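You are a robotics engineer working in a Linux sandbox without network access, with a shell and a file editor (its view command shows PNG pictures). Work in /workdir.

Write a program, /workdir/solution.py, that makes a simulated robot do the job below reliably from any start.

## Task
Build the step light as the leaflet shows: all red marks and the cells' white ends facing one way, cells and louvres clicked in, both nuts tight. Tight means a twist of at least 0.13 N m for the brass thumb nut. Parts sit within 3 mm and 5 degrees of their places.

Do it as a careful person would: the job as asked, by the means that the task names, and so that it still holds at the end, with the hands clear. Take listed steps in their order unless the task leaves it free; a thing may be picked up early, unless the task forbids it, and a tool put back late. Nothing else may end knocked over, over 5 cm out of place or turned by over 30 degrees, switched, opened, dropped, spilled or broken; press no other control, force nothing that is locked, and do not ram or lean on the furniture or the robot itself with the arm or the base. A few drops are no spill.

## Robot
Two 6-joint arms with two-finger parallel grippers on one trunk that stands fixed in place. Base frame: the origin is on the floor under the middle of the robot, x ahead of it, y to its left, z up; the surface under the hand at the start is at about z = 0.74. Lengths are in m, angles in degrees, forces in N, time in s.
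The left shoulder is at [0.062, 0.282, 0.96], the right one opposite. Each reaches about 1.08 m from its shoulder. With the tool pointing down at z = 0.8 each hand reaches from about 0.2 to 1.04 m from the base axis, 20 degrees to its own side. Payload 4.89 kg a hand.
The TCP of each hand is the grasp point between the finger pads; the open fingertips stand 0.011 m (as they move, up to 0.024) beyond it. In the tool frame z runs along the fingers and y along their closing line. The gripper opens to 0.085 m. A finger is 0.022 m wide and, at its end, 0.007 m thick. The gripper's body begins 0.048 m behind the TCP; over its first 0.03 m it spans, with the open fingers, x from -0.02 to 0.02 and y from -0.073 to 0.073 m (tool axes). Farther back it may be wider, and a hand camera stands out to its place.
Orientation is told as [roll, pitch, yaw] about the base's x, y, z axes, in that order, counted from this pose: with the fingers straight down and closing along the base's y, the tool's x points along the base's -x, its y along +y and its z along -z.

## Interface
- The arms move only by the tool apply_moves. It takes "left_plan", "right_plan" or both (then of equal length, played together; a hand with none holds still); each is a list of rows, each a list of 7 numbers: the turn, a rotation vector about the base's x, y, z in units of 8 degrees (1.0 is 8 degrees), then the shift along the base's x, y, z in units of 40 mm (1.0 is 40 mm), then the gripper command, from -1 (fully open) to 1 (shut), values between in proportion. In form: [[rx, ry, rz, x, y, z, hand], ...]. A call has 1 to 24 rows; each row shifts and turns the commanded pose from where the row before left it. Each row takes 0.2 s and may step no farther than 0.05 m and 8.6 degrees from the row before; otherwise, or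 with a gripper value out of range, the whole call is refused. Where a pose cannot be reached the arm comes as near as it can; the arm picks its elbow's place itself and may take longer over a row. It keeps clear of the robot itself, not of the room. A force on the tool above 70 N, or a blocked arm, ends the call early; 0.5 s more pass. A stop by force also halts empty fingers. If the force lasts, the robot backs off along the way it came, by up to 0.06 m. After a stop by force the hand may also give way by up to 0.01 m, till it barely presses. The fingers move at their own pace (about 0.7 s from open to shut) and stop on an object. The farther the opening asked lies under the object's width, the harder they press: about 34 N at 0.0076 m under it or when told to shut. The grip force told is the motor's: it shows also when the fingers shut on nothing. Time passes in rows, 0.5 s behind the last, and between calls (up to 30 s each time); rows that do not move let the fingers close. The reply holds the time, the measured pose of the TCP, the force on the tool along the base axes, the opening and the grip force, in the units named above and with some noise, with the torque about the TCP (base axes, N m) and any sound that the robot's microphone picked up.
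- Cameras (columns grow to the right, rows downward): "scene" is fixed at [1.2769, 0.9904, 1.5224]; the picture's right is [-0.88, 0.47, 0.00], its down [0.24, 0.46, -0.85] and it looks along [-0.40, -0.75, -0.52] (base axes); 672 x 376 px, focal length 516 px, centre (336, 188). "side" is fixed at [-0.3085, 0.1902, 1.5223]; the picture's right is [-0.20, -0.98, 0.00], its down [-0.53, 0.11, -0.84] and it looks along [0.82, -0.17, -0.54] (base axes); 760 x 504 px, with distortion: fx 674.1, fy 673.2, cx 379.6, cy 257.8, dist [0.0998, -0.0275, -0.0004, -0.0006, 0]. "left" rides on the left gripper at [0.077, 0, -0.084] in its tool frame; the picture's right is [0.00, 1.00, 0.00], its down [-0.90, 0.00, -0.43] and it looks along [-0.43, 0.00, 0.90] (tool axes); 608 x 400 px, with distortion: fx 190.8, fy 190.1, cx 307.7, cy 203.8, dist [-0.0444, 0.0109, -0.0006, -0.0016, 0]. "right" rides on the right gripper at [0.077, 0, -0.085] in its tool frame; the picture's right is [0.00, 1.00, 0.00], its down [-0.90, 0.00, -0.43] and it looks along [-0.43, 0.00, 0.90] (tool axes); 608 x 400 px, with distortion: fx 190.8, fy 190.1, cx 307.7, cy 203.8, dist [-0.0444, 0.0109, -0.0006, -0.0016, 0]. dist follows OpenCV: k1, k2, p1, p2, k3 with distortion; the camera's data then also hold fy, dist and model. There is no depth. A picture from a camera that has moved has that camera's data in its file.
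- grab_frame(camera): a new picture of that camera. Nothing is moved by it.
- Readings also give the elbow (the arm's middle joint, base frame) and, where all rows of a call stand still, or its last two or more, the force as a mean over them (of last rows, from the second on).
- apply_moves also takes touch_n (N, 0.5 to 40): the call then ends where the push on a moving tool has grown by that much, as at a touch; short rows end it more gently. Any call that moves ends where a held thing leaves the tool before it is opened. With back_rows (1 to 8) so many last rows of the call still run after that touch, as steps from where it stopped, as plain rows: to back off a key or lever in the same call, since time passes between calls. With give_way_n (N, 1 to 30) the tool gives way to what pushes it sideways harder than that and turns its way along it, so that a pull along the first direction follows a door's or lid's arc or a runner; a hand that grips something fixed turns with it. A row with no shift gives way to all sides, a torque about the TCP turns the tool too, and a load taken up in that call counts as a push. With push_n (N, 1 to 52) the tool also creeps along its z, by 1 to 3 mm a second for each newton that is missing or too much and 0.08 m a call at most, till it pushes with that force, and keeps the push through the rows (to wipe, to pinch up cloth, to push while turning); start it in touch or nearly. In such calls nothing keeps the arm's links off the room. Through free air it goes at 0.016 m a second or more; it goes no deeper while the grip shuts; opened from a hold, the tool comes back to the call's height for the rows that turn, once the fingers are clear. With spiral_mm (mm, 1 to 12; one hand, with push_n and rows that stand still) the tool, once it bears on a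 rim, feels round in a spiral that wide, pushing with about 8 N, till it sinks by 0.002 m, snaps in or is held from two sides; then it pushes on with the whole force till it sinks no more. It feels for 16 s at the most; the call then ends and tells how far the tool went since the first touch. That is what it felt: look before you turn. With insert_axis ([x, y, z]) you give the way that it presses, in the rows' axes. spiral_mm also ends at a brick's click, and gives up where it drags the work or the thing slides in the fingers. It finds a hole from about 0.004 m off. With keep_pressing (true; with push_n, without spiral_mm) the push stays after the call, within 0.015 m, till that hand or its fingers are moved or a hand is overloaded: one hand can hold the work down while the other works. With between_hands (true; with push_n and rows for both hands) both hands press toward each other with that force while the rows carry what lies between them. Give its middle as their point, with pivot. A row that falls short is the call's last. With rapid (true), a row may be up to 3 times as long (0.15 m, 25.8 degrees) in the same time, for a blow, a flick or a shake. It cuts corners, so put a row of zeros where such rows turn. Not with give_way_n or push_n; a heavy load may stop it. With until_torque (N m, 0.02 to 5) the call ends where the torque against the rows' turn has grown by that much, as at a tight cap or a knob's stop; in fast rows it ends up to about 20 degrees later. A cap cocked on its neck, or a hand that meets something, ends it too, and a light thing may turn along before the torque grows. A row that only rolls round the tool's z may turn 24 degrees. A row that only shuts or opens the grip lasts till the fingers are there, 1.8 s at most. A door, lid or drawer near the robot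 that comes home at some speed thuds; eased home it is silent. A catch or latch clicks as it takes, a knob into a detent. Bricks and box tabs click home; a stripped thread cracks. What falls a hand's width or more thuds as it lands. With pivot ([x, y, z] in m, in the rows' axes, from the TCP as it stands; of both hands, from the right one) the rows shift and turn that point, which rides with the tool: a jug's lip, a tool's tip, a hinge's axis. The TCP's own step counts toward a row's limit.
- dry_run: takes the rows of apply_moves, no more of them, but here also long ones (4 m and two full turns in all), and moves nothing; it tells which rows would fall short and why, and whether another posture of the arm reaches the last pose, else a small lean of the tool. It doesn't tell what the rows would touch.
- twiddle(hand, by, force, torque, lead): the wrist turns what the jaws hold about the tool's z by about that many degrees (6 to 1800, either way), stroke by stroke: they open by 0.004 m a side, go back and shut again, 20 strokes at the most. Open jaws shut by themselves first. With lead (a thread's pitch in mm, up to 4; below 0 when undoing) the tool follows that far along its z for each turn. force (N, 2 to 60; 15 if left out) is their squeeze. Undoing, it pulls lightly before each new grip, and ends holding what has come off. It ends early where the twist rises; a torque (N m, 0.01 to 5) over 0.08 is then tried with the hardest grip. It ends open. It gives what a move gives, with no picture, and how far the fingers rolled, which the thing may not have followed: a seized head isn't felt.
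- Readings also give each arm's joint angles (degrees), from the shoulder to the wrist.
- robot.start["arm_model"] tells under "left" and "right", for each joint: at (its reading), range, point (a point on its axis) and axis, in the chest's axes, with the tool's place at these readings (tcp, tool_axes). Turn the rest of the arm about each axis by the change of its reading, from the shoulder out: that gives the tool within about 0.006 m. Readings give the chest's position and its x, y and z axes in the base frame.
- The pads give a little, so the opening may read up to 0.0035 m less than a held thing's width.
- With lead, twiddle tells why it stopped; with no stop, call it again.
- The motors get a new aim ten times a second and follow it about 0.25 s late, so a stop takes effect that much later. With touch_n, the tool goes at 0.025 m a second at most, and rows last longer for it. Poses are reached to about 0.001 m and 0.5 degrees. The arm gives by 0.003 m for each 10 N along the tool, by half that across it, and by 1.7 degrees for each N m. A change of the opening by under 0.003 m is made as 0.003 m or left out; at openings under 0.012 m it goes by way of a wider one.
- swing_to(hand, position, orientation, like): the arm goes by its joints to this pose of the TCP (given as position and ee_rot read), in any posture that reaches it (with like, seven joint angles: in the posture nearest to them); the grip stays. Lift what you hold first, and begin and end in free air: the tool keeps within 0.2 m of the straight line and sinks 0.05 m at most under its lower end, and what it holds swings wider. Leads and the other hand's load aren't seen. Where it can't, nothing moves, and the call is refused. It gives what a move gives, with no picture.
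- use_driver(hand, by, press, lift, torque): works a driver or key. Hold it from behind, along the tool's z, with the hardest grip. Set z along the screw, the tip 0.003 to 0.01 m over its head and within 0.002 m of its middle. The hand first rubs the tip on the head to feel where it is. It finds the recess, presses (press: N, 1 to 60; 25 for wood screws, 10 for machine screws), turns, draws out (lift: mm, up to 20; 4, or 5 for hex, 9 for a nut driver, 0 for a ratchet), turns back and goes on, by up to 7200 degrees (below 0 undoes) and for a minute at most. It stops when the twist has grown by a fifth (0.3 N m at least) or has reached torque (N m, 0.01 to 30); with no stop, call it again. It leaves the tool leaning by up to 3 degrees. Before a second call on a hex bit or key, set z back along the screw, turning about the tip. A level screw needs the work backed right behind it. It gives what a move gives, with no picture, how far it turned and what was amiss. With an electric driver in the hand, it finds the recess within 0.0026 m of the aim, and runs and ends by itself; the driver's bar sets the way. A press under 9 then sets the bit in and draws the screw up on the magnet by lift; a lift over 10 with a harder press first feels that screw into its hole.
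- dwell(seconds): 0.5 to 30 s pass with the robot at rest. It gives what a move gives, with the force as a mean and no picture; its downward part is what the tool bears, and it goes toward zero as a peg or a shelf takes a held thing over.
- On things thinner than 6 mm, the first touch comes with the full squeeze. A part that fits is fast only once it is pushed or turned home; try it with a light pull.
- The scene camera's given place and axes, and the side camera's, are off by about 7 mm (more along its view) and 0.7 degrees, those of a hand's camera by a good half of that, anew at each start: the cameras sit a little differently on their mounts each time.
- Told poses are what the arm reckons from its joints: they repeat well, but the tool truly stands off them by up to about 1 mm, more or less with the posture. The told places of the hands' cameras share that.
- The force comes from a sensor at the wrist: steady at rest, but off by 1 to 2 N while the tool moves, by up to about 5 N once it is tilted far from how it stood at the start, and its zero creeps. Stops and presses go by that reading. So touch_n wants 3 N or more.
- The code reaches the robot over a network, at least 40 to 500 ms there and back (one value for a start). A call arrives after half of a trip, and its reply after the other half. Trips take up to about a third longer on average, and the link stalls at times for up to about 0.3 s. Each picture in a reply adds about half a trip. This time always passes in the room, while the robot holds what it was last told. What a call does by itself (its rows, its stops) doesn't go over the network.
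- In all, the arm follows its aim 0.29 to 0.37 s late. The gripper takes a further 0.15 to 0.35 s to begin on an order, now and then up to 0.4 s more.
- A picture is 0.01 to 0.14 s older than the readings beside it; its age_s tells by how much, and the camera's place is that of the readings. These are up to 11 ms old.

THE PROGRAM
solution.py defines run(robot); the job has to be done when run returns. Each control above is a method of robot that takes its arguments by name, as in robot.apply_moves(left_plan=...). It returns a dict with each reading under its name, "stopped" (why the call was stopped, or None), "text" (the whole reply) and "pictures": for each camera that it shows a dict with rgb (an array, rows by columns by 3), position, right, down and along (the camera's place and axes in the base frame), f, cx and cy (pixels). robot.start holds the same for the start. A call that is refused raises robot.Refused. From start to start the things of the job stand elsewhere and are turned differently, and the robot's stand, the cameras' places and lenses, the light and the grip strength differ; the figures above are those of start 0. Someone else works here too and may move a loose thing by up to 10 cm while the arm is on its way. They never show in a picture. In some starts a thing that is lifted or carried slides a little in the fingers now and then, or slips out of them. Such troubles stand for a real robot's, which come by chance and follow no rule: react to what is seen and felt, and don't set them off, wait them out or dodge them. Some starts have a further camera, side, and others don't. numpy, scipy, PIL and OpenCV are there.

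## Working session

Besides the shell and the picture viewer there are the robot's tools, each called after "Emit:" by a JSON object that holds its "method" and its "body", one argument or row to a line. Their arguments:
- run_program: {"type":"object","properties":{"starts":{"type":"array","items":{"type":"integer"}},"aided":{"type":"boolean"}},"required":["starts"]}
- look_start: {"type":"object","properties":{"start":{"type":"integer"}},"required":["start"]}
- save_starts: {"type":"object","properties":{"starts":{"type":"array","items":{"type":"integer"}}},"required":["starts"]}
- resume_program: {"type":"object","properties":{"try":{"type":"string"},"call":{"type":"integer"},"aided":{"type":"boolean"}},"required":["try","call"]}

Start 0 reads:
clock: 0.0
left_position: [0.6073, 0.2925, 0.9984]
left_ee_rot: [0.0, 0.0, 0.0]
left_ft_force: [0.0, 0.0, 0.0]
left_torque: [0.0, 0.0, 0.0]
left_gripper_width: 0.0853
left_gripper_force: 0.1
left_joint angles: [-0.7, 10.6, 0.0, 99.9, 110.5, 90.0, -0.7]
left_elbow: [0.139, 0.4138, 1.3781]
right_position: [0.5585, -0.2515, 1.0804]
right_ee_rot: [0.0, -0.1, 0.1]
right_ft_force: [0.0, 0.0, 0.0]
right_torque: [0.0, 0.0, 0.0]
right_gripper_width: 0.0853
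right_gripper_force: 0.0
right_joint angles: [3.9, 2.9, 0.0, 96.3, 99.3, 90.0, 3.9]
right_elbow: [0.081, -0.4121, 1.3839]
chest position: [0.0, 0.0001, 0.96]
chest axes: [[1.0, 0.0, 0.0], [0.0, 1.0, 0.0], [0.0, 0.0, 1.0]]
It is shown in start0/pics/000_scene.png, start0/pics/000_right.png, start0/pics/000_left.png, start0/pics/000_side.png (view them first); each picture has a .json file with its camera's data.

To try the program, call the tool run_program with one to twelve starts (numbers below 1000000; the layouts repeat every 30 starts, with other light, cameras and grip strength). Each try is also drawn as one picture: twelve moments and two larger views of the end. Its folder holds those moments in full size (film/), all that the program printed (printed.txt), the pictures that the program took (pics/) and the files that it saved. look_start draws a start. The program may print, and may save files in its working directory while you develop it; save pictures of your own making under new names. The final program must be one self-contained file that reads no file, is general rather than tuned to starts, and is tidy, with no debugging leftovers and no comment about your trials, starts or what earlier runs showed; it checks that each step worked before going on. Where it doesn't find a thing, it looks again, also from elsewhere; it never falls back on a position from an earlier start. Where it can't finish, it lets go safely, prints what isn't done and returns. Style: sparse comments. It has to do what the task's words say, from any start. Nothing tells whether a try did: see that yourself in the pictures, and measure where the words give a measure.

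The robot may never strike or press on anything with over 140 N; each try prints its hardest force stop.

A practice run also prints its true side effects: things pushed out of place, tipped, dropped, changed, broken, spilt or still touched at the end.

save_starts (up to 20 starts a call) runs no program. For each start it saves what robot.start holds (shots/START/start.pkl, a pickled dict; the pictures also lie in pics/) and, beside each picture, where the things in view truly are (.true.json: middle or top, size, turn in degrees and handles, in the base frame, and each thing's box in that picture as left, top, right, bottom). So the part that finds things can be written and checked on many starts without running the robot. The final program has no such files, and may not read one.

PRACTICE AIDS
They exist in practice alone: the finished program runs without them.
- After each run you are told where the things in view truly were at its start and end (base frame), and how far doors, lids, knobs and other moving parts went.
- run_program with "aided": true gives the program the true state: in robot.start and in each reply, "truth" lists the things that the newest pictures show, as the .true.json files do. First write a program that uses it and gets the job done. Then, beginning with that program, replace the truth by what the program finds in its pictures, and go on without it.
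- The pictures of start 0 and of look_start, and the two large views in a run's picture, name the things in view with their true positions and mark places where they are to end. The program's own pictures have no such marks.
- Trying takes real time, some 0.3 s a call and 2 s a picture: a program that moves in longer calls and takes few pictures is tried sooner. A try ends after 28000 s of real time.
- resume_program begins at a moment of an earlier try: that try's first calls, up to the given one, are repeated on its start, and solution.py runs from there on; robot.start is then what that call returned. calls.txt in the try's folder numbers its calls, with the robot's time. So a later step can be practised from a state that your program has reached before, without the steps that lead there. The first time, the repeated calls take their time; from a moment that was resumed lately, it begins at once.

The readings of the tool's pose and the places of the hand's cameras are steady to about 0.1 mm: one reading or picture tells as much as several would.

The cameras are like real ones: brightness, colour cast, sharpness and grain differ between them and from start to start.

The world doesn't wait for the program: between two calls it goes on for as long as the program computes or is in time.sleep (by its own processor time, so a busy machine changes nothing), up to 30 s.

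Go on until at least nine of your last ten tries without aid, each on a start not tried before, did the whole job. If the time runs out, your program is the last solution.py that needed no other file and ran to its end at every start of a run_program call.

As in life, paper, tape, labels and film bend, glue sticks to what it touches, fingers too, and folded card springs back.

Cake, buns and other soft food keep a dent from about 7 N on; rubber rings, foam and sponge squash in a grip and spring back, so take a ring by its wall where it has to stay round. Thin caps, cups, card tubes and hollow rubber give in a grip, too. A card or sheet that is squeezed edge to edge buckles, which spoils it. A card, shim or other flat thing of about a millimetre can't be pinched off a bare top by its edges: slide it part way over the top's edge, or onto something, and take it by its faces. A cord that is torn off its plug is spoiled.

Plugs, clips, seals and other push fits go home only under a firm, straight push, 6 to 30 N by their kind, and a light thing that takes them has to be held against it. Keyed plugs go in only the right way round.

```bash
cd /workdir; ls -laR . | head -60; nproc; free -g; python3 -c "import cv2, numpy, scipy; print(cv2.__version__, numpy.__version__, scipy.__version__)"
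```

```text
.:
total 16
drwxr-xr-x  4 agent agent 4096 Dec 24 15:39 .
drwxr-xr-x 22 root  root  4096 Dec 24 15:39 ..
drwxr-xr-x  2 agent agent 4096 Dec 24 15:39 pics
drwxr-xr-x  3 agent agent 4096 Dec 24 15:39 start0

./pics:
total 8
drwxr-xr-x 2 agent agent 4096 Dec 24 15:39 .
drwxr-xr-x 4 agent agent 4096 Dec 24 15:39 ..

./start0:
total 12
drwxr-xr-x 3 agent agent 4096 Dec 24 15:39 .
drwxr-xr-x 4 agent agent 4096 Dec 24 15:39 ..
drwxr-xr-x 2 agent agent 4096 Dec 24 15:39 pics

./start0/pics:
total 1564
drwxr-xr-x 2 agent agent   4096 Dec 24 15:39 .
drwxr-xr-x 3 agent agent   4096 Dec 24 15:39 ..
-rw-r--r-- 1 agent agent    273 Jan  1  1970 000_left.json
-rw-r--r-- 1 agent agent 356401 Jan  1  1970 000_left.png
-rw-r--r-- 1 agent agent    277 Jan  1  1970 000_right.json
-rw-r--r-- 1 agent agent 309059 Jan  1  1970 000_right.png
-rw-r--r-- 1 agent agent    196 Jan  1  1970 000_scene.json
-rw-r--r-- 1 agent agent 422084 Jan  1  1970 000_scene.png
-rw-r--r-- 1 agent agent    279 Jan  1  1970 000_side.json
-rw-r--r-- 1 agent agent 478127 Jan  1  1970 000_side.png
2
               total        used        free      shared  buff/cache   available
Mem:               3           0           3           0           0           3
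Swap:              0           0           0
4.12.0 2.3.5 1.16.1
```

View /workdir/start0/pics/000_scene.png

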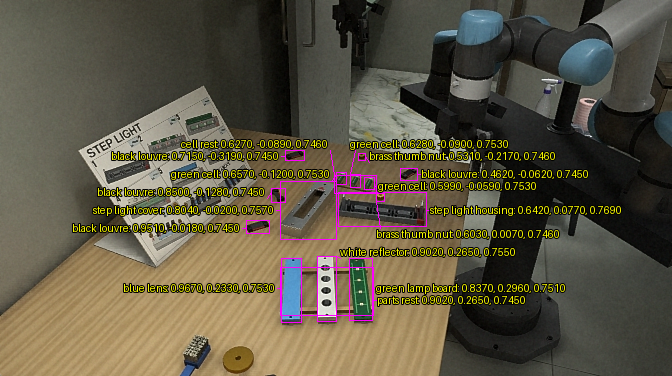

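View /workdir/start0/pics/000_right.png

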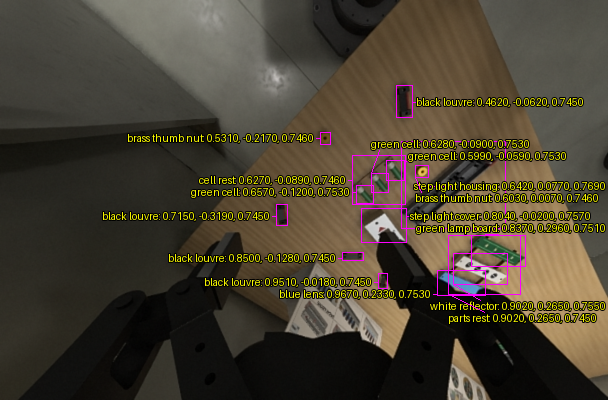

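View /workdir/start0/pics/000_left.png

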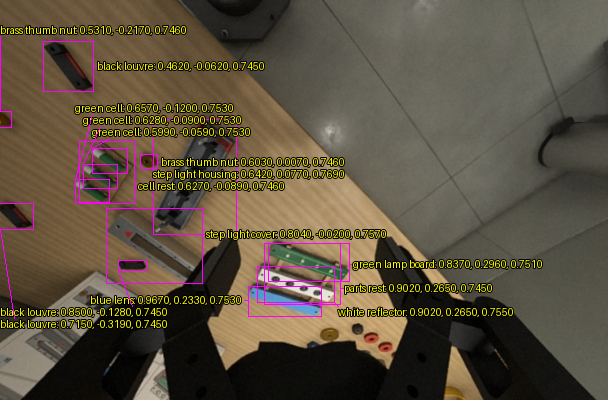

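View /workdir/start0/pics/000_side.png

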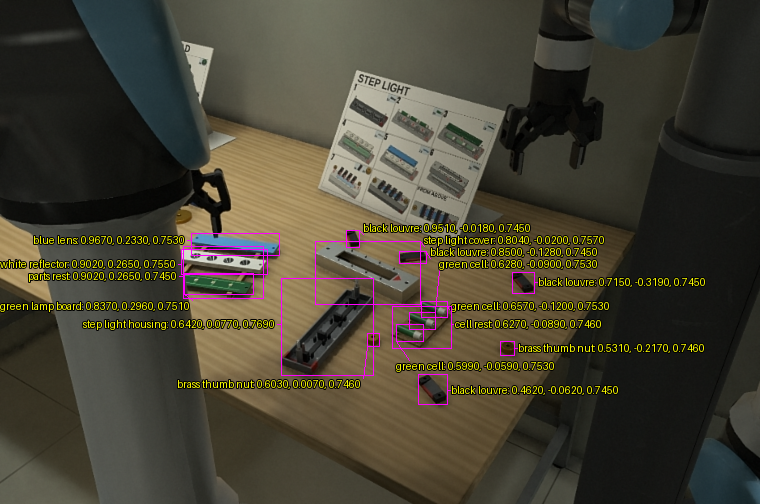

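Emit:
{"method": "save_starts", "body": {
  "starts": [0,1,2,3,4,5,6,7,8,9,10,11,12,13,14,15,16,17,18,19]
}}

```text
shots/0: start.pkl, pics/000_scene.true.json, pics/000_right.true.json, pics/000_left.true.json, pics/000_side.true.json
shots/1: start.pkl, pics/000_scene.true.json, pics/000_right.true.json, pics/000_left.true.json, pics/000_side.true.json
shots/2: start.pkl, pics/000_scene.true.json, pics/000_right.true.json, pics/000_left.true.json, pics/000_side.true.json
shots/3: start.pkl, pics/000_scene.true.json, pics/000_right.true.json, pics/000_left.true.json, pics/000_side.true.json
shots/4: start.pkl, pics/000_scene.true.json, pics/000_right.true.json, pics/000_left.true.json, pics/000_side.true.json
shots/5: start.pkl, pics/000_scene.true.json, pics/000_right.true.json, pics/000_left.true.json, pics/000_side.true.json
shots/6: start.pkl, pics/000_scene.true.json, pics/000_right.true.json, pics/000_left.true.json, pics/000_side.true.json
shots/7: start.pkl, pics/000_scene.true.json, pics/000_right.true.json, pics/000_left.true.json, pics/000_side.true.json
shots/8: start.pkl, pics/000_scene.true.json, pics/000_right.true.json, pics/000_left.true.json, pics/000_side.true.json
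shots/9: start.pkl, pics/000_scene.true.json, pics/000_right.true.json, pics/000_left.true.json, pics/000_side.true.json
shots/10: start.pkl, pics/000_scene.true.json, pics/000_right.true.json, pics/000_left.true.json, pics/000_side.true.json
shots/11: start.pkl, pics/000_scene.true.json, pics/000_right.true.json, pics/000_left.true.json, pics/000_side.true.json
shots/12: start.pkl, pics/000_scene.true.json, pics/000_right.true.json, pics/000_left.true.json, pics/000_side.true.json
shots/13: start.pkl, pics/000_scene.true.json, pics/000_right.true.json, pics/000_left.true.json, pics/000_side.true.json
shots/14: start.pkl, pics/000_scene.true.json, pics/000_right.true.json, pics/000_left.true.json, pics/000_side.true.json
shots/15: start.pkl, pics/000_scene.true.json, pics/000_right.true.json, pics/000_left.true.json, pics/000_side.true.json
shots/16: start.pkl, pics/000_scene.true.json, pics/000_right.true.json, pics/000_left.true.json, pics/000_side.true.json
shots/17: start.pkl, pics/000_scene.true.json, pics/000_right.true.json, pics/000_left.true.json, pics/000_side.true.json
shots/18: start.pkl, pics/000_scene.true.json, pics/000_right.true.json, pics/000_left.true.json, pics/000_side.true.json
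shots/19: start.pkl, pics/000_scene.true.json, pics/000_right.true.json, pics/000_left.true.json, pics/000_side.true.json
```

```bash
cd /workdir; cat start0/pics/*.json; ls -R shots | head -40
```

```text
{"position": [0.5295, 0.2934, 1.0833], "right": [-0.0027, 1.0, 0.0004], "down": [0.9024, 0.0023, 0.431], "along": [0.431, 0.0014, -0.9024], "f": 190.8, "cx": 307.7, "cy": 203.8, "fy": 190.1, "dist": [-0.0444, 0.0109, -0.0006, -0.0016, 0], "model": "radial", "age_s": 0.015}{"position": [0.4816, -0.2508, 1.1648], "right": [-0.0033, 1.0, -0.0002], "down": [0.9017, 0.0031, 0.4324], "along": [0.4324, 0.0013, -0.9017], "f": 190.8, "cx": 307.7, "cy": 203.8, "fy": 190.1, "dist": [-0.0444, 0.0109, -0.0006, -0.0016, 0], "model": "radial", "age_s": 0.044}{"position": [1.2769, 0.9904, 1.5224], "right": [-0.8842, 0.467, 0.0], "down": [0.2446, 0.4631, -0.8519], "along": [-0.3979, -0.7533, -0.5237], "f": 516.5, "cx": 336.0, "cy": 188.0, "age_s": 0.03}{"position": [-0.3085, 0.1902, 1.5223], "right": [-0.2022, -0.9793, 0.0], "down": [-0.5309, 0.1096, -0.8403], "along": [0.823, -0.1699, -0.5421], "f": 674.1, "cx": 379.6, "cy": 257.8, "fy": 673.2, "dist": [0.0998, -0.0275, -0.0004, -0.0006, 0], "model": "radial", "age_s": 0.026}shots:
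0
1
10
11
12
13
14
15
16
17
18
19
2
3
4
5
6
7
8
9

shots/0:
pics
start.pkl

shots/0/pics:
000_left.json
000_left.png
000_left.true.json
000_right.json
000_right.png
000_right.true.json
000_scene.json
000_scene.png
000_scene.true.json
000_side.json
000_side.png
000_side.true.json
```

```bash
cd /workdir; cat shots/0/pics/000_side.true.json; python3 -c "
import pickle
d=pickle.load(open('shots/0/start.pkl','rb'))
for k,v in d.items():
    if k=='pictures':
        for c,p in v.items(): print(c,{a:(b if a!='rgb' else b.shape) for a,b in p.items()})
    else: print(k,v)
"
```

```text
{"time_s": 0.0, "things": [{"name": "step light housing", "centre": [0.642, 0.077, 0.769], "size": [0.224, 0.058, 0.058], "yaw": 141.0, "tilt": 0, "foot_top_z": [0.74, 0.798], "box": [281, 278, 373, 375]}, {"name": "green lamp board", "centre": [0.837, 0.296, 0.751], "size": [0.186, 0.036, 0.003], "yaw": -116.0, "tilt": 0, "foot_top_z": [0.75, 0.753], "box": [184, 273, 253, 294]}, {"name": "white reflector", "centre": [0.902, 0.265, 0.755], "size": [0.186, 0.036, 0.01], "yaw": -116.0, "tilt": 0, "foot_top_z": [0.75, 0.76], "box": [181, 249, 267, 274]}, {"name": "blue lens", "centre": [0.967, 0.233, 0.753], "size": [0.186, 0.036, 0.006], "yaw": -116.0, "tilt": 0, "foot_top_z": [0.75, 0.756], "box": [191, 233, 279, 255]}, {"name": "step light cover", "centre": [0.804, -0.02, 0.757], "size": [0.224, 0.058, 0.035], "yaw": -140.0, "tilt": 0, "foot_top_z": [0.74, 0.775], "box": [315, 241, 420, 304]}, {"name": "green cell", "centre": [0.599, -0.059, 0.753], "size": [0.05, 0.014, 0.014], "yaw": -137.0, "tilt": 8, "foot_top_z": [0.745, 0.761], "box": [396, 324, 423, 341]}, {"name": "green cell", "centre": [0.628, -0.09, 0.753], "size": [0.05, 0.014, 0.014], "yaw": -137.0, "tilt": 8, "foot_top_z": [0.745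, 0.761], "box": [409, 312, 435, 329]}, {"name": "green cell", "centre": [0.657, -0.12, 0.753], "size": [0.05, 0.014, 0.014], "yaw": -137.0, "tilt": 8, "foot_top_z": [0.745, 0.761], "box": [421, 301, 447, 317]}, {"name": "brass thumb nut", "centre": [0.531, -0.217, 0.746], "size": [0.022, 0.022, 0.012], "yaw": -178.0, "tilt": 0, "foot_top_z": [0.74, 0.752], "box": [500, 341, 514, 355]}, {"name": "brass thumb nut", "centre": [0.603, 0.007, 0.746], "size": [0.022, 0.022, 0.012], "yaw": 33.0, "tilt": 0, "foot_top_z": [0.74, 0.752], "box": [367, 333, 379, 346]}, {"name": "black louvre", "centre": [0.951, -0.018, 0.745], "size": [0.02, 0.054, 0.011], "yaw": 91.0, "tilt": 0, "foot_top_z": [0.74, 0.751], "box": [346, 230, 359, 247]}, {"name": "black louvre", "centre": [0.85, -0.128, 0.745], "size": [0.02, 0.054, 0.011], "yaw": 179.0, "tilt": 0, "foot_top_z": [0.74, 0.751], "box": [399, 251, 426, 263]}, {"name": "black louvre", "centre": [0.715, -0.319, 0.745], "size": [0.02, 0.054, 0.011], "yaw": 95.0, "tilt": 0, "foot_top_z": [0.74, 0.751], "box": [512, 272, 534, 293]}, {"name": "black louvre", "centre": [0.462, -0.062, 0.745], "size": [0.02, 0.054, 0.011], "yaw": 107.0, "tilt": 0, "foot_top_z": [0.74, 0.751], "box": [418, 374, 447, 404]}, {"name": "cell rest", "centre": [0.627, -0.089, 0.746], "size": [0.06, 0.11, 0.012], "yaw": -137.0, "tilt": 0, "foot_top_z": [0.74, 0.752], "box": [392, 306, 451, 348]}, {"name": "parts rest", "centre": [0.902, 0.265, 0.745], "size": [0.13, 0.19, 0.01], "yaw": -116.0, "tilt": 0, "foot_top_z": [0.74, 0.75], "box": [183, 246, 263, 298]}]}stopped None
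text clock: 0.0
left_position: [0.6073, 0.2925, 0.9984]
left_ee_rot: [0.0, 0.0, 0.0]
left_ft_force: [0.0, 0.0, 0.0]
left_torque: [0.0, 0.0, 0.0]
left_gripper_width: 0.0853
left_gripper_force: 0.1
left_joint angles: [-0.7, 10.6, 0.0, 99.9, 110.5, 90.0, -0.7]
left_elbow: [0.139, 0.4138, 1.3781]
right_position: [0.5585, -0.2515, 1.0804]
right_ee_rot: [0.0, -0.1, 0.1]
right_ft_force: [0.0, 0.0, 0.0]
right_torque: [0.0, 0.0, 0.0]
right_gripper_width: 0.0853
right_gripper_force: 0.0
right_joint angles: [3.9, 2.9, 0.0, 96.3, 99.3, 90.0, 3.9]
right_elbow: [0.081, -0.4121, 1.3839]
chest position: [0.0, 0.0001, 0.96]
chest axes: [[1.0, 0.0, 0.0], [0.0, 1.0, 0.0], [0.0, 0.0, 1.0]]
clock 0.0
left_position [0.6073, 0.2925, 0.9984]
left_ee_rot [0.0, 0.0, 0.0]
left_ft_force [0.0, 0.0, 0.0]
left_torque [0.0, 0.0, 0.0]
left_gripper_width 0.0853
left_gripper_force 0.1
left_joint angles [-0.7, 10.6, 0.0, 99.9, 110.5, 90.0, -0.7]
left_elbow [0.139, 0.4138, 1.3781]
right_position [0.5585, -0.2515, 1.0804]
right_ee_rot [0.0, -0.1, 0.1]
right_ft_force [0.0, 0.0, 0.0]
right_torque [0.0, 0.0, 0.0]
right_gripper_width 0.0853
right_gripper_force 0.0
right_joint angles [3.9, 2.9, 0.0, 96.3, 99.3, 90.0, 3.9]
right_elbow [0.081, -0.4121, 1.3839]
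chest position [0.0, 0.0001, 0.96]
chest axes [[1.0, 0.0, 0.0], [0.0, 1.0, 0.0], [0.0, 0.0, 1.0]]
scene {'position': array([1.2769, 0.9904, 1.5224]), 'right': array([-0.8842,  0.467 ,  0.    ]), 'down': array([ 0.2446,  0.4631, -0.8519]), 'along': array([-0.3979, -0.7533, -0.5237]), 'f': 516.5, 'cx': 336.0, 'cy': 188.0, 'age_s': 0.03, 'rgb': (376, 672, 3)}
right {'position': array([ 0.4816, -0.2508,  1.1648]), 'right': array([-3.3e-03,  1.0e+00, -2.0e-04]), 'down': array([0.9017, 0.0031, 0.4324]), 'along': array([ 0.4324,  0.0013, -0.9017]), 'f': 190.8, 'cx': 307.7, 'cy': 203.8, 'fy': 190.1, 'dist': array([-0.0444,  0.0109, -0.0006, -0.0016,  0.    ]), 'model': 'radial', 'age_s': 0.044, 'rgb': (400, 608, 3)}
left {'position': array([0.5295, 0.2934, 1.0833]), 'right': array([-2.7e-03,  1.0e+00,  4.0e-04]), 'down': array([0.9024, 0.0023, 0.431 ]), 'along': array([ 0.431 ,  0.0014, -0.9024]), 'f': 190.8, 'cx': 307.7, 'cy': 203.8, 'fy': 190.1, 'dist': array([-0.0444,  0.0109, -0.0006, -0.0016,  0.    ]), 'model': 'radial', 'age_s': 0.015, 'rgb': (400, 608, 3)}
side {'position': array([-0.3085,  0.1902,  1.5223]), 'right': array([-0.2022, -0.9793,  0.    ]), 'down': array([-0.5309,  0.1096, -0.8403]), 'along': array([ 0.823 , -0.1699, -0.5421]), 'f': 674.1, 'cx': 379.6, 'cy': 257.8, 'fy': 673.2, 'dist': array([ 0.0998, -0.0275, -0.0004, -0.0006,  0.    ]), 'model': 'radial', 'age_s': 0.026, 'rgb': (504, 760, 3)}
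arm_model {'left': {'at': [-0.68, 10.65, 0.0, 99.86, 110.53, 90.0, -0.66], 'range': [[-170.0, 170.0], [-95.0, 112.0], [0.0, 0.0], [2.0, 164.0], [-66.0, 273.0], [-170.0, 170.0], [-175.0, 175.0]], 'point': [[0.06, 0.42, 0.0], [0.0617, 0.282, 0.0], [0.0617, 0.282, 0.0], [0.1386, 0.4139, 0.4177], [0.5057, 0.4183, 0.2804], [0.5073, 0.2913, 0.2804], [0.6073, 0.2925, 0.1804]], 'axis': [[0.0, 0.0, -1.0], [-0.0119, 0.9999, 0.0], [0.0, 0.0, 0.0], [-0.0119, 0.9999, 0.0], [0.0119, -0.9999, 0.0], [0.9999, 0.0119, 0.0004], [-0.0004, 0.0, 1.0]], 'slides': [False, False, False, False, False, False, False], 'tcp': [0.6074, 0.2925, 0.0384], 'tool_axes': [[-1.0, -0.0004, -0.0004], [-0.0004, 1.0, 0.0], [0.0004, 0.0, -1.0]]}, 'right': {'at': [3.95, 2.89, 0.0, 96.25, 99.25, 90.04, 3.89], 'range': [[-170.0, 170.0], [-95.0, 112.0], [0.0, 0.0], [2.0, 164.0], [-66.0, 273.0], [-170.0, 170.0], [-175.0, 175.0]], 'point': [[0.06, -0.42, 0.0], [0.0505, -0.2823, 0.0], [0.0505, -0.2823, 0.0], [0.0809, -0.4115, 0.4245], [0.467, -0.3849, 0.3622], [0.4582, -0.2582, 0.3622], [0.5582, -0.2514, 0.2624]], 'axis': [[0.0, 0.0, 1.0], [-0.0688, 0.9976, 0.0], [0.0, 0.0, 0.0], [-0.0688, 0.9976, 0.0], [0.0688, -0.9976, 0.0], [-0.9976, -0.0688, -0.002], [0.0021, -0.0006, -1.0]], 'slides': [False, False, False, False, False, False, False], 'tcp': [0.5585, -0.2515, 0.1204], 'tool_axes': [[-1.0, -0.001, -0.0021], [-0.001, 1.0, -0.0006], [0.0021, -0.0006, -1.0]]}}
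```

Emit:
{"method": "save_starts", "body": {
  "starts": [20,21,22,23,24,25,26,27,28,29]
}}

```text
shots/20: start.pkl, pics/000_scene.true.json, pics/000_right.true.json, pics/000_left.true.json, pics/000_side.true.json
shots/21: start.pkl, pics/000_scene.true.json, pics/000_right.true.json, pics/000_left.true.json, pics/000_side.true.json
shots/22: start.pkl, pics/000_scene.true.json, pics/000_right.true.json, pics/000_left.true.json, pics/000_side.true.json
shots/23: start.pkl, pics/000_scene.true.json, pics/000_right.true.json, pics/000_left.true.json, pics/000_side.true.json
shots/24: start.pkl, pics/000_scene.true.json, pics/000_right.true.json, pics/000_left.true.json, pics/000_side.true.json
shots/25: start.pkl, pics/000_scene.true.json, pics/000_right.true.json, pics/000_left.true.json, pics/000_side.true.json
shots/26: start.pkl, pics/000_scene.true.json, pics/000_right.true.json, pics/000_left.true.json, pics/000_side.true.json
shots/27: start.pkl, pics/000_scene.true.json, pics/000_right.true.json, pics/000_left.true.json, pics/000_side.true.json
shots/28: start.pkl, pics/000_scene.true.json, pics/000_right.true.json, pics/000_left.true.json, pics/000_side.true.json
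shots/29: start.pkl, pics/000_scene.true.json, pics/000_right.true.json, pics/000_left.true.json, pics/000_side.true.json
```

```bash
cd /workdir; mkdir -p tmp; python3 -c "
from PIL import Image
im=Image.open('shots/0/pics/000_side.png')
im.crop((300,60,520,250)).resize((1320,1140),Image.LANCZOS).save('tmp/a.png')
im.crop((170,210,550,420)).resize((1520,840),Image.LANCZOS).save('tmp/b.png')
"
python3 - <<'E'
import json,glob,pickle
import numpy as np
for s in range(30):
    T={}
    for f in sorted(glob.glob(f'shots/{s}/pics/*.true.json')):
        for t in json.load(open(f))['things']:
            T[(t['name'],tuple(t['centre']))]=t
    d=pickle.load(open(f'shots/{s}/start.pkl','rb'))
    print(s, list(d['pictures']), d['left_position'], d['right_position'], d['chest position'], len(T))
    print('   ', '; '.join(f"{k[0].split()[-1]} {t['centre'][0]:.2f},{t['centre'][1]:.2f},{t['yaw']:.0f}" for k,t in T.items()))
    print('   ', set((k[0].split()[-1],tuple(t['size']),tuple(t['foot_top_z'])) for k,t in T.items() if 'housing' in k[0] or 'cover' in k[0]))
E
```

```text
0 ['scene', 'right', 'left', 'side'] [0.6073, 0.2925, 0.9984] [0.5585, -0.2515, 1.0804] [0.0, 0.0001, 0.96] 16
    housing 0.64,0.08,141; board 0.84,0.30,-116; reflector 0.90,0.27,-116; lens 0.97,0.23,-116; cover 0.80,-0.02,-140; cell 0.60,-0.06,-137; cell 0.63,-0.09,-137; cell 0.66,-0.12,-137; nut 0.53,-0.22,-178; nut 0.60,0.01,33; louvre 0.95,-0.02,91; louvre 0.85,-0.13,179; louvre 0.71,-0.32,95; louvre 0.46,-0.06,107; rest 0.63,-0.09,-137; rest 0.90,0.27,-116
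    {('cover', (0.224, 0.058, 0.035), (0.74, 0.775)), ('housing', (0.224, 0.058, 0.058), (0.74, 0.798))}
1 ['scene', 'right', 'left', 'side'] [0.6476, 0.393, 1.0772] [0.5448, -0.132, 1.0776] [-0.0001, -0.0, 0.96] 16
    housing 0.74,0.17,79; board 0.89,0.46,-172; reflector 0.90,0.38,-172; lens 0.91,0.31,-172; cover 0.85,0.03,-155; cell 0.55,0.03,-142; cell 0.57,-0.01,-142; cell 0.60,-0.04,-142; nut 0.57,0.10,21; nut 0.44,-0.06,-137; louvre 0.65,-0.06,-44; louvre 0.57,-0.18,70; louvre 0.47,-0.09,128; louvre 0.84,-0.12,-35; rest 0.57,-0.01,-142; rest 0.90,0.38,-172
    {('cover', (0.224, 0.058, 0.035), (0.74, 0.775)), ('housing', (0.224, 0.058, 0.058), (0.74, 0.798))}
2 ['scene', 'right', 'left', 'side'] [0.6473, 0.2933, 1.0471] [0.5439, -0.1357, 1.0451] [-0.0, 0.0001, 0.9599] 15
    housing 0.70,0.20,-147; board 1.00,0.31,-160; reflector 1.03,0.24,-160; lens 1.05,0.17,-160; cover 0.85,-0.01,25; cell 0.59,-0.00,-101; cell 0.63,-0.01,-101; cell 0.67,-0.02,-101; nut 0.79,-0.18,-149; nut 0.52,-0.03,-132; louvre 0.38,0.01,61; louvre 0.74,0.11,-56; louvre 0.53,-0.11,30; louvre 0.71,-0.14,-156; rest 0.63,-0.01,-101
    {('cover', (0.224, 0.058, 0.035), (0.74, 0.775)), ('housing', (0.224, 0.058, 0.058), (0.74, 0.798))}
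3 ['scene', 'right', 'left', 'side'] [0.5442, 0.2998, 1.0337] [0.6552, -0.21, 0.9959] [0.0, 0.0001, 0.96] 16
    housing 0.69,0.15,-43; board 0.91,0.31,-130; reflector 0.96,0.27,-130; lens 1.02,0.22,-130; cover 0.81,-0.01,-123; cell 0.59,0.05,-111; cell 0.63,0.04,-111; cell 0.67,0.02,-111; nut 0.51,0.09,84; nut 0.58,-0.12,-89; louvre 0.85,0.16,-134; louvre 0.55,-0.22,177; louvre 0.91,-0.06,8; louvre 0.71,-0.27,-53; rest 0.63,0.04,-111; leaflet 1.00,-0.21,-137
    {('cover', (0.224, 0.058, 0.035), (0.74, 0.775)), ('housing', (0.224, 0.058, 0.058), (0.74, 0.798))}
4 ['scene', 'right', 'left', 'side'] [0.7062, 0.311, 1.0056] [0.6201, -0.2501, 1.0628] [-0.0, 0.0, 0.9601] 16
    housing 0.72,0.14,143; board 0.87,0.30,-144; reflector 0.91,0.24,-144; lens 0.95,0.18,-144; cover 0.88,-0.11,-129; cell 0.62,0.05,-119; cell 0.66,0.03,-119; cell 0.69,0.01,-119; nut 0.73,-0.04,175; nut 0.58,-0.21,-164; louvre 0.65,-0.29,-84; louvre 0.63,-0.14,-119; louvre 0.78,-0.01,143; louvre 0.74,-0.19,24; rest 0.91,0.24,-144; rest 0.65,0.03,-119
    {('cover', (0.224, 0.058, 0.035), (0.74, 0.775)), ('housing', (0.224, 0.058, 0.058), (0.74, 0.798))}
5 ['scene', 'right', 'left', 'side'] [0.6, 0.193, 1.0373] [0.5755, -0.299, 0.9991] [-0.0001, 0.0, 0.9602] 15
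    housing 0.66,0.13,-171; board 0.95,0.29,-140; reflector 0.99,0.23,-140; lens 1.04,0.18,-140; cover 0.80,-0.05,-79; cell 0.60,-0.04,-158; cell 0.61,-0.08,-158; cell 0.63,-0.12,-158; nut 0.70,-0.14,39; nut 0.53,-0.17,59; louvre 0.48,0.11,-149; louvre 0.78,-0.23,154; louvre 0.67,-0.20,150; louvre 0.60,-0.31,-152; rest 0.61,-0.08,-158
    {('cover', (0.224, 0.058, 0.035), (0.74, 0.775)), ('housing', (0.224, 0.058, 0.058), (0.74, 0.798))}
6 ['scene', 'right', 'left', 'side'] [0.5652, 0.2035, 1.0154] [0.6698, -0.3284, 1.0234] [0.0, 0.0001, 0.96] 16
    housing 0.85,0.01,-23; board 0.90,0.32,-166; reflector 0.92,0.26,-166; lens 0.94,0.18,-166; cover 0.61,0.06,-133; cell 0.69,-0.13,-159; cell 0.70,-0.17,-159; cell 0.72,-0.21,-159; nut 0.58,-0.08,-67; nut 0.64,-0.04,-24; louvre 0.81,-0.10,-134; louvre 0.56,-0.27,49; louvre 0.45,-0.08,-37; louvre 0.65,-0.25,-138; rest 0.70,-0.17,-159; rest 0.92,0.26,-166
    {('cover', (0.224, 0.058, 0.035), (0.74, 0.775)), ('housing', (0.224, 0.058, 0.058), (0.74, 0.798))}
7 ['scene', 'right', 'left', 'side'] [0.6131, 0.3157, 1.0576] [0.5978, -0.3096, 1.0824] [-0.0001, 0.0001, 0.96] 15
    housing 0.73,0.18,-133; board 0.92,0.24,-133; reflector 0.97,0.19,-133; lens 1.02,0.14,-133; cover 0.89,-0.09,-141; cell 0.60,-0.06,-120; cell 0.64,-0.08,-120; cell 0.67,-0.10,-120; nut 0.77,-0.03,52; nut 0.77,-0.22,-47; louvre 0.59,-0.23,-136; louvre 0.52,-0.11,6; louvre 0.71,-0.27,117; louvre 0.56,0.02,-103; rest 0.64,-0.08,-120
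    {('cover', (0.224, 0.058, 0.035), (0.74, 0.775)), ('housing', (0.224, 0.058, 0.058), (0.74, 0.798))}
8 ['scene', 'right', 'left', 'side'] [0.648, 0.2941, 0.983] [0.6878, -0.3826, 0.9939] [0.0, 0.0, 0.96] 16
    housing 0.67,0.10,-175; board 0.86,0.36,-136; reflector 0.91,0.31,-136; lens 0.96,0.25,-136; cover 0.86,-0.03,-157; cell 0.63,-0.07,-139; cell 0.66,-0.10,-139; cell 0.68,-0.14,-139; nut 0.62,-0.35,-32; nut 0.53,-0.22,-49; louvre 0.50,0.07,-138; louvre 0.65,-0.23,-97; louvre 0.79,-0.19,-131; louvre 0.42,-0.07,-59; rest 0.91,0.31,-136; rest 0.65,-0.10,-139
    {('cover', (0.224, 0.058, 0.035), (0.74, 0.775)), ('housing', (0.224, 0.058, 0.058), (0.74, 0.798))}
9 ['scene', 'right', 'left', 'side'] [0.5485, 0.3397, 1.0179] [0.5394, -0.1531, 0.9933] [0.0, 0.0001, 0.9601] 15
    housing 0.69,0.18,-61; board 0.89,0.38,-110; reflector 0.95,0.35,-110; lens 1.02,0.33,-110; cover 0.80,-0.01,-137; cell 0.58,-0.01,-137; cell 0.61,-0.04,-137; cell 0.64,-0.07,-137; nut 0.59,0.14,-129; nut 0.61,-0.27,-21; louvre 0.57,-0.20,-155; louvre 0.71,-0.17,-82; louvre 0.42,0.11,5; louvre 0.44,-0.04,138; rest 0.61,-0.04,-137
    {('cover', (0.224, 0.058, 0.035), (0.74, 0.775)), ('housing', (0.224, 0.058, 0.058), (0.74, 0.798))}
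10 ['scene', 'right', 'left', 'side'] [0.6706, 0.351, 1.0655] [0.6761, -0.2208, 1.0238] [-0.0003, -0.0, 0.96] 16
    housing 0.76,0.25,-147; board 0.92,0.11,-101; reflector 0.99,0.10,-101; lens 1.06,0.08,-101; cover 0.71,0.05,139; cell 0.66,-0.04,-159; cell 0.68,-0.07,-159; cell 0.69,-0.11,-159; nut 0.43,-0.16,164; nut 0.84,-0.15,-166; louvre 0.83,-0.06,44; louvre 0.57,-0.27,64; louvre 0.64,-0.23,144; louvre 0.46,0.05,-2; rest 0.68,-0.07,-159; leaflet 0.93,-0.28,-135
    {('cover', (0.224, 0.058, 0.035), (0.74, 0.775)), ('housing', (0.224, 0.058, 0.058), (0.74, 0.798))}
11 ['scene', 'right', 'left', 'side'] [0.5859, 0.4159, 1.0812] [0.5261, -0.1918, 1.0874] [0.0, 0.0002, 0.9601] 15
    housing 0.64,0.20,-77; board 0.96,0.38,-173; reflector 0.97,0.30,-173; lens 0.98,0.23,-173; cover 0.84,0.04,54; cell 0.62,-0.02,-125; cell 0.66,-0.04,-125; cell 0.69,-0.07,-125; nut 0.55,-0.07,27; nut 0.48,0.14,-49; louvre 0.59,-0.20,18; louvre 0.70,-0.32,-76; louvre 0.72,-0.21,68; louvre 0.76,-0.11,11; rest 0.66,-0.04,-125
    {('cover', (0.224, 0.058, 0.035), (0.74, 0.775)), ('housing', (0.224, 0.058, 0.058), (0.74, 0.798))}
12 ['scene', 'right', 'left', 'side'] [0.559, 0.0409, 1.0155] [0.4051, -0.4562, 1.0864] [-0.0001, -0.0001, 0.96] 16
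    housing 0.68,-0.07,133; board 0.91,-0.27,-160; reflector 0.94,-0.33,-160; lens 0.96,-0.40,-160; cover 0.68,-0.29,-180; cell 0.48,-0.25,179; cell 0.48,-0.29,179; cell 0.48,-0.34,179; nut 0.74,-0.20,169; nut 0.64,-0.38,118; louvre 0.40,-0.04,114; louvre 0.37,-0.40,48; louvre 0.39,-0.19,10; louvre 0.52,-0.02,-161; leaflet 0.60,-0.56,174; rest 0.48,-0.29,179
    {('cover', (0.224, 0.058, 0.035), (0.74, 0.775)), ('housing', (0.224, 0.058, 0.058), (0.74, 0.798))}
13 ['scene', 'right', 'left', 'side'] [0.5013, 0.3661, 1.0456] [0.6485, -0.1072, 0.9983] [0.0001, 0.0001, 0.9599] 15
    housing 0.73,0.25,4; board 0.95,0.37,-128; reflector 1.01,0.33,-128; lens 1.07,0.28,-128; cover 0.82,0.13,-132; cell 0.62,0.09,-140; cell 0.65,0.06,-140; cell 0.67,0.03,-140; nut 0.63,-0.04,-126; nut 0.58,0.14,-30; louvre 0.93,0.11,-27; louvre 0.93,0.03,-59; louvre 0.56,-0.11,-85; louvre 0.81,-0.20,-39; rest 0.65,0.06,-140
    {('cover', (0.224, 0.058, 0.035), (0.74, 0.775)), ('housing', (0.224, 0.058, 0.058), (0.74, 0.798))}
14 ['scene', 'right', 'left', 'side'] [0.6967, 0.2724, 0.9785] [0.6583, -0.2375, 1.061] [0.0, -0.0001, 0.96] 16
    housing 0.76,0.19,-37; board 0.95,0.30,-120; reflector 1.01,0.26,-120; lens 1.07,0.23,-120; cover 0.87,0.04,-128; cell 0.65,0.01,-129; cell 0.68,-0.01,-129; cell 0.71,-0.04,-129; nut 0.52,-0.11,-120; nut 0.71,-0.11,69; louvre 0.77,-0.14,97; louvre 0.67,0.13,121; louvre 0.71,-0.22,24; louvre 0.59,-0.06,137; rest 0.68,-0.01,-129; rest 1.01,0.26,-120
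    {('cover', (0.224, 0.058, 0.035), (0.74, 0.775)), ('housing', (0.224, 0.058, 0.058), (0.74, 0.798))}
15 ['scene', 'right', 'left', 'side'] [0.5886, 0.1762, 1.0555] [0.6081, -0.2859, 1.0374] [-0.0, -0.0, 0.9599] 15
    housing 0.70,0.12,61; board 0.93,0.15,-121; reflector 0.99,0.11,-121; lens 1.05,0.07,-121; cover 0.84,-0.05,-37; cell 0.68,-0.14,-134; cell 0.71,-0.17,-134; cell 0.74,-0.20,-134; nut 0.64,-0.12,-64; nut 0.67,-0.25,45; louvre 0.70,-0.31,-118; louvre 0.63,-0.21,133; louvre 0.83,-0.16,57; louvre 0.56,-0.02,19; rest 0.71,-0.17,-134
    {('cover', (0.224, 0.058, 0.035), (0.74, 0.775)), ('housing', (0.224, 0.058, 0.058), (0.74, 0.798))}
16 ['scene', 'right', 'left', 'side'] [0.5208, 0.2082, 1.073] [0.6109, -0.2667, 1.013] [-0.0001, -0.0001, 0.96] 15
    housing 0.71,0.15,-51; board 0.88,0.29,-106; reflector 0.94,0.27,-106; lens 1.01,0.25,-106; cover 0.84,-0.00,49; cell 0.60,-0.00,-131; cell 0.63,-0.03,-131; cell 0.66,-0.06,-131; nut 0.70,0.02,-7; nut 0.62,-0.18,115; louvre 0.93,-0.04,-2; louvre 0.74,-0.12,-151; louvre 0.63,-0.32,-177; louvre 0.68,-0.23,77; rest 0.63,-0.03,-131
    {('cover', (0.224, 0.058, 0.035), (0.74, 0.775)), ('housing', (0.224, 0.058, 0.058), (0.74, 0.798))}
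17 ['scene', 'right', 'left', 'side'] [0.6775, 0.3084, 0.9934] [0.6529, -0.2555, 1.0335] [0.0002, 0.0001, 0.9601] 16
    housing 0.65,0.13,-86; board 0.85,0.34,-156; reflector 0.88,0.28,-156; lens 0.91,0.21,-156; cover 0.86,-0.02,-66; cell 0.64,-0.12,-134; cell 0.67,-0.15,-134; cell 0.70,-0.18,-134; nut 0.68,-0.32,48; nut 0.47,-0.16,-107; louvre 0.59,-0.02,-38; louvre 0.72,-0.05,66; louvre 0.55,-0.12,-155; louvre 0.53,0.00,158; rest 0.67,-0.15,-134; rest 0.88,0.28,-156
    {('cover', (0.224, 0.058, 0.035), (0.74, 0.775)), ('housing', (0.224, 0.058, 0.058), (0.74, 0.798))}
18 ['scene', 'right', 'left', 'side'] [0.5717, 0.1788, 1.078] [0.5328, -0.1722, 1.0617] [-0.0001, -0.0001, 0.9602] 15
    housing 0.70,0.09,-126; board 0.86,0.28,-125; reflector 0.92,0.24,-125; lens 0.98,0.20,-125; cover 0.90,-0.08,58; cell 0.56,-0.02,-129; cell 0.59,-0.04,-129; cell 0.63,-0.07,-129; nut 0.74,-0.11,-57; nut 0.48,-0.08,141; louvre 0.75,-0.01,-115; louvre 0.67,-0.13,-96; louvre 0.65,-0.25,115; louvre 0.54,-0.18,114; rest 0.59,-0.04,-129
    {('cover', (0.224, 0.058, 0.035), (0.74, 0.775)), ('housing', (0.224, 0.058, 0.058), (0.74, 0.798))}
19 ['scene', 'right', 'left', 'side'] [0.6744, 0.2453, 1.0464] [0.5377, -0.3106, 1.0689] [0.0, -0.0001, 0.96] 16
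    housing 0.75,0.04,52; board 0.85,0.31,-112; reflector 0.92,0.29,-112; lens 0.98,0.26,-112; cover 0.86,-0.01,-145; cell 0.62,-0.09,-142; cell 0.65,-0.12,-142; cell 0.68,-0.15,-142; nut 0.72,0.15,119; nut 0.74,-0.17,-141; louvre 0.54,-0.23,-46; louvre 0.74,-0.26,-139; louvre 0.85,-0.18,120; louvre 0.77,-0.34,35; rest 0.92,0.29,-112; rest 0.65,-0.12,-142
    {('cover', (0.224, 0.058, 0.035), (0.74, 0.775)), ('housing', (0.224, 0.058, 0.058), (0.74, 0.798))}
20 ['scene', 'right', 'left', 'side'] [0.5798, 0.2165, 1.0096] [0.6356, -0.3168, 0.9888] [-0.0001, -0.0001, 0.9599] 15
    housing 0.71,0.03,-44; board 0.89,0.29,-113; reflector 0.95,0.26,-113; lens 1.02,0.24,-113; cover 0.97,-0.06,-129; cell 0.62,-0.01,-134; cell 0.65,-0.04,-134; cell 0.68,-0.07,-134; nut 0.84,-0.29,144; nut 0.79,-0.30,-139; louvre 0.70,-0.18,-172; louvre 0.78,0.08,136; louvre 0.61,-0.19,-87; louvre 0.50,-0.05,-18; rest 0.65,-0.04,-134
    {('cover', (0.224, 0.058, 0.035), (0.74, 0.775)), ('housing', (0.224, 0.058, 0.058), (0.74, 0.798))}
21 ['scene', 'right', 'left', 'side'] [0.5272, 0.4357, 0.9871] [0.5914, -0.0361, 1.014] [-0.0001, -0.0002, 0.96] 16
    housing 0.69,0.27,-54; board 0.89,0.45,-170; reflector 0.90,0.38,-170; lens 0.91,0.31,-170; cover 1.01,0.14,-142; cell 0.63,-0.03,-112; cell 0.67,-0.05,-112; cell 0.70,-0.06,-112; nut 0.48,0.08,8; nut 0.55,0.05,68; louvre 0.79,0.11,-22; louvre 0.50,0.01,-41; louvre 0.60,0.23,-126; louvre 0.66,0.11,-164; rest 0.67,-0.05,-112; leaflet 0.94,-0.19,-132
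    {('cover', (0.224, 0.058, 0.035), (0.74, 0.775)), ('housing', (0.224, 0.058, 0.058), (0.74, 0.798))}
22 ['scene', 'right', 'left', 'side'] [0.5803, 0.1965, 1.0473] [0.6836, -0.3196, 1.0191] [0.0, -0.0, 0.9599] 16
    housing 0.53,0.04,73; board 0.95,0.30,-145; reflector 0.99,0.24,-145; lens 1.03,0.18,-145; cover 0.77,0.06,-132; cell 0.60,-0.10,-117; cell 0.64,-0.12,-117; cell 0.68,-0.14,-117; nut 0.50,-0.16,-177; nut 0.83,0.01,-111; louvre 0.63,-0.26,140; louvre 0.81,-0.07,161; louvre 0.52,-0.22,108; louvre 0.80,-0.16,-126; leaflet 0.97,-0.30,-140; rest 0.64,-0.12,-117
    {('cover', (0.224, 0.058, 0.035), (0.74, 0.775)), ('housing', (0.224, 0.058, 0.058), (0.74, 0.798))}
23 ['scene', 'right', 'left', 'side'] [0.609, 0.2955, 1.0073] [0.4907, -0.2706, 1.0709] [-0.0, -0.0, 0.96] 16
    housing 0.75,0.04,-139; board 0.92,0.33,-141; reflector 0.96,0.28,-141; lens 1.00,0.22,-141; cover 0.87,-0.06,-109; cell 0.71,-0.13,-149; cell 0.73,-0.17,-149; cell 0.75,-0.20,-149; nut 0.59,-0.14,122; nut 0.65,0.05,38; louvre 0.50,-0.10,-81; louvre 0.58,-0.30,68; louvre 0.69,-0.27,-50; louvre 0.61,-0.06,-105; rest 0.73,-0.17,-149; rest 0.96,0.28,-141
    {('cover', (0.224, 0.058, 0.035), (0.74, 0.775)), ('housing', (0.224, 0.058, 0.058), (0.74, 0.798))}
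24 ['scene', 'right', 'left', 'side'] [0.6111, 0.3358, 1.0496] [0.5942, -0.2749, 1.0726] [0.0001, 0.0, 0.9601] 16
    housing 0.53,0.12,39; board 0.86,0.32,-110; reflector 0.93,0.29,-110; lens 1.00,0.27,-110; cover 0.83,-0.00,-144; cell 0.62,-0.09,-152; cell 0.64,-0.13,-152; cell 0.66,-0.17,-152; nut 0.88,-0.10,122; nut 0.49,-0.05,102; louvre 0.68,-0.27,-175; louvre 1.00,0.05,-76; louvre 0.79,-0.19,-91; louvre 0.70,0.08,-51; rest 0.64,-0.13,-152; rest 0.93,0.29,-110
    {('cover', (0.224, 0.058, 0.035), (0.74, 0.775)), ('housing', (0.224, 0.058, 0.058), (0.74, 0.798))}
25 ['scene', 'right', 'left', 'side'] [0.5222, 0.203, 1.026] [0.57, -0.2164, 1.0229] [0.0, -0.0, 0.9599] 15
    housing 0.73,0.14,-35; board 0.85,0.28,-109; reflector 0.92,0.25,-109; lens 0.99,0.23,-109; cover 0.82,-0.01,-138; cell 0.62,0.10,-144; cell 0.65,0.06,-144; cell 0.67,0.03,-144; nut 0.64,-0.05,74; nut 0.51,-0.19,84; louvre 0.84,-0.14,-91; louvre 0.76,-0.35,60; louvre 0.60,-0.19,-72; louvre 0.67,-0.30,-116; rest 0.64,0.06,-144
    {('cover', (0.224, 0.058, 0.035), (0.74, 0.775)), ('housing', (0.224, 0.058, 0.058), (0.74, 0.798))}
26 ['scene', 'right', 'left', 'side'] [0.6391, 0.3352, 0.9798] [0.6387, -0.2222, 1.0389] [0.0, 0.0, 0.9601] 16
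    housing 0.75,0.16,-156; board 0.95,0.30,-144; reflector 0.99,0.24,-144; lens 1.04,0.18,-144; cover 0.88,-0.12,-137; cell 0.62,0.05,-139; cell 0.65,0.01,-139; cell 0.68,-0.02,-139; nut 0.77,-0.31,-130; nut 0.61,-0.06,153; louvre 0.80,0.03,164; louvre 0.77,-0.10,-105; louvre 0.59,-0.20,101; louvre 0.65,-0.28,40; rest 0.65,0.01,-139; leaflet 1.01,-0.33,-141
    {('cover', (0.224, 0.058, 0.035), (0.74, 0.775)), ('housing', (0.224, 0.058, 0.058), (0.74, 0.798))}
27 ['scene', 'right', 'left', 'side'] [0.6269, 0.2778, 0.9943] [0.6057, -0.1946, 1.0137] [-0.0, -0.0001, 0.96] 16
    housing 0.71,0.20,-119; board 0.94,0.26,-143; reflector 0.99,0.20,-143; lens 1.03,0.15,-143; cover 0.85,-0.01,-123; cell 0.64,-0.06,-134; cell 0.67,-0.09,-134; cell 0.70,-0.11,-134; nut 0.80,0.07,-4; nut 0.41,0.05,-167; louvre 0.73,-0.17,-56; louvre 0.51,-0.08,-6; louvre 0.66,-0.28,167; louvre 0.58,0.06,133; rest 0.67,-0.08,-134; leaflet 0.97,-0.18,-127
    {('cover', (0.224, 0.058, 0.035), (0.74, 0.775)), ('housing', (0.224, 0.058, 0.058), (0.74, 0.798))}
28 ['scene', 'right', 'left', 'side'] [0.6697, 0.3765, 1.0646] [0.5737, -0.2673, 1.0373] [-0.0, -0.0001, 0.96] 15
    housing 0.79,0.21,-93; board 0.96,0.35,-124; reflector 1.02,0.31,-124; lens 1.08,0.27,-124; cover 0.97,0.02,79; cell 0.70,0.00,-166; cell 0.71,-0.04,-166; cell 0.72,-0.08,-166; nut 0.70,-0.18,48; nut 0.82,-0.28,151; louvre 0.63,0.07,-64; louvre 0.58,0.01,51; louvre 0.79,-0.17,29; louvre 0.85,-0.08,75; rest 0.71,-0.04,-166
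    {('cover', (0.224, 0.058, 0.035), (0.74, 0.775)), ('housing', (0.224, 0.058, 0.058), (0.74, 0.798))}
29 ['scene', 'right', 'left', 'side'] [0.7142, 0.3666, 1.0108] [0.5637, -0.3095, 0.989] [-0.0001, 0.0, 0.96] 16
    housing 0.69,0.09,-61; board 0.89,0.27,-119; reflector 0.95,0.24,-119; lens 1.01,0.20,-119; cover 0.94,-0.03,138; cell 0.70,-0.12,-130; cell 0.73,-0.15,-130; cell 0.76,-0.17,-130; nut 0.64,-0.23,134; nut 0.70,-0.36,-93; louvre 0.88,-0.23,-70; louvre 0.76,-0.31,66; louvre 0.49,0.07,-51; louvre 0.59,-0.30,-149; rest 0.73,-0.15,-130; rest 0.95,0.24,-119
    {('cover', (0.224, 0.058, 0.035), (0.74, 0.775)), ('housing', (0.224, 0.058, 0.058), (0.74, 0.798))}
```

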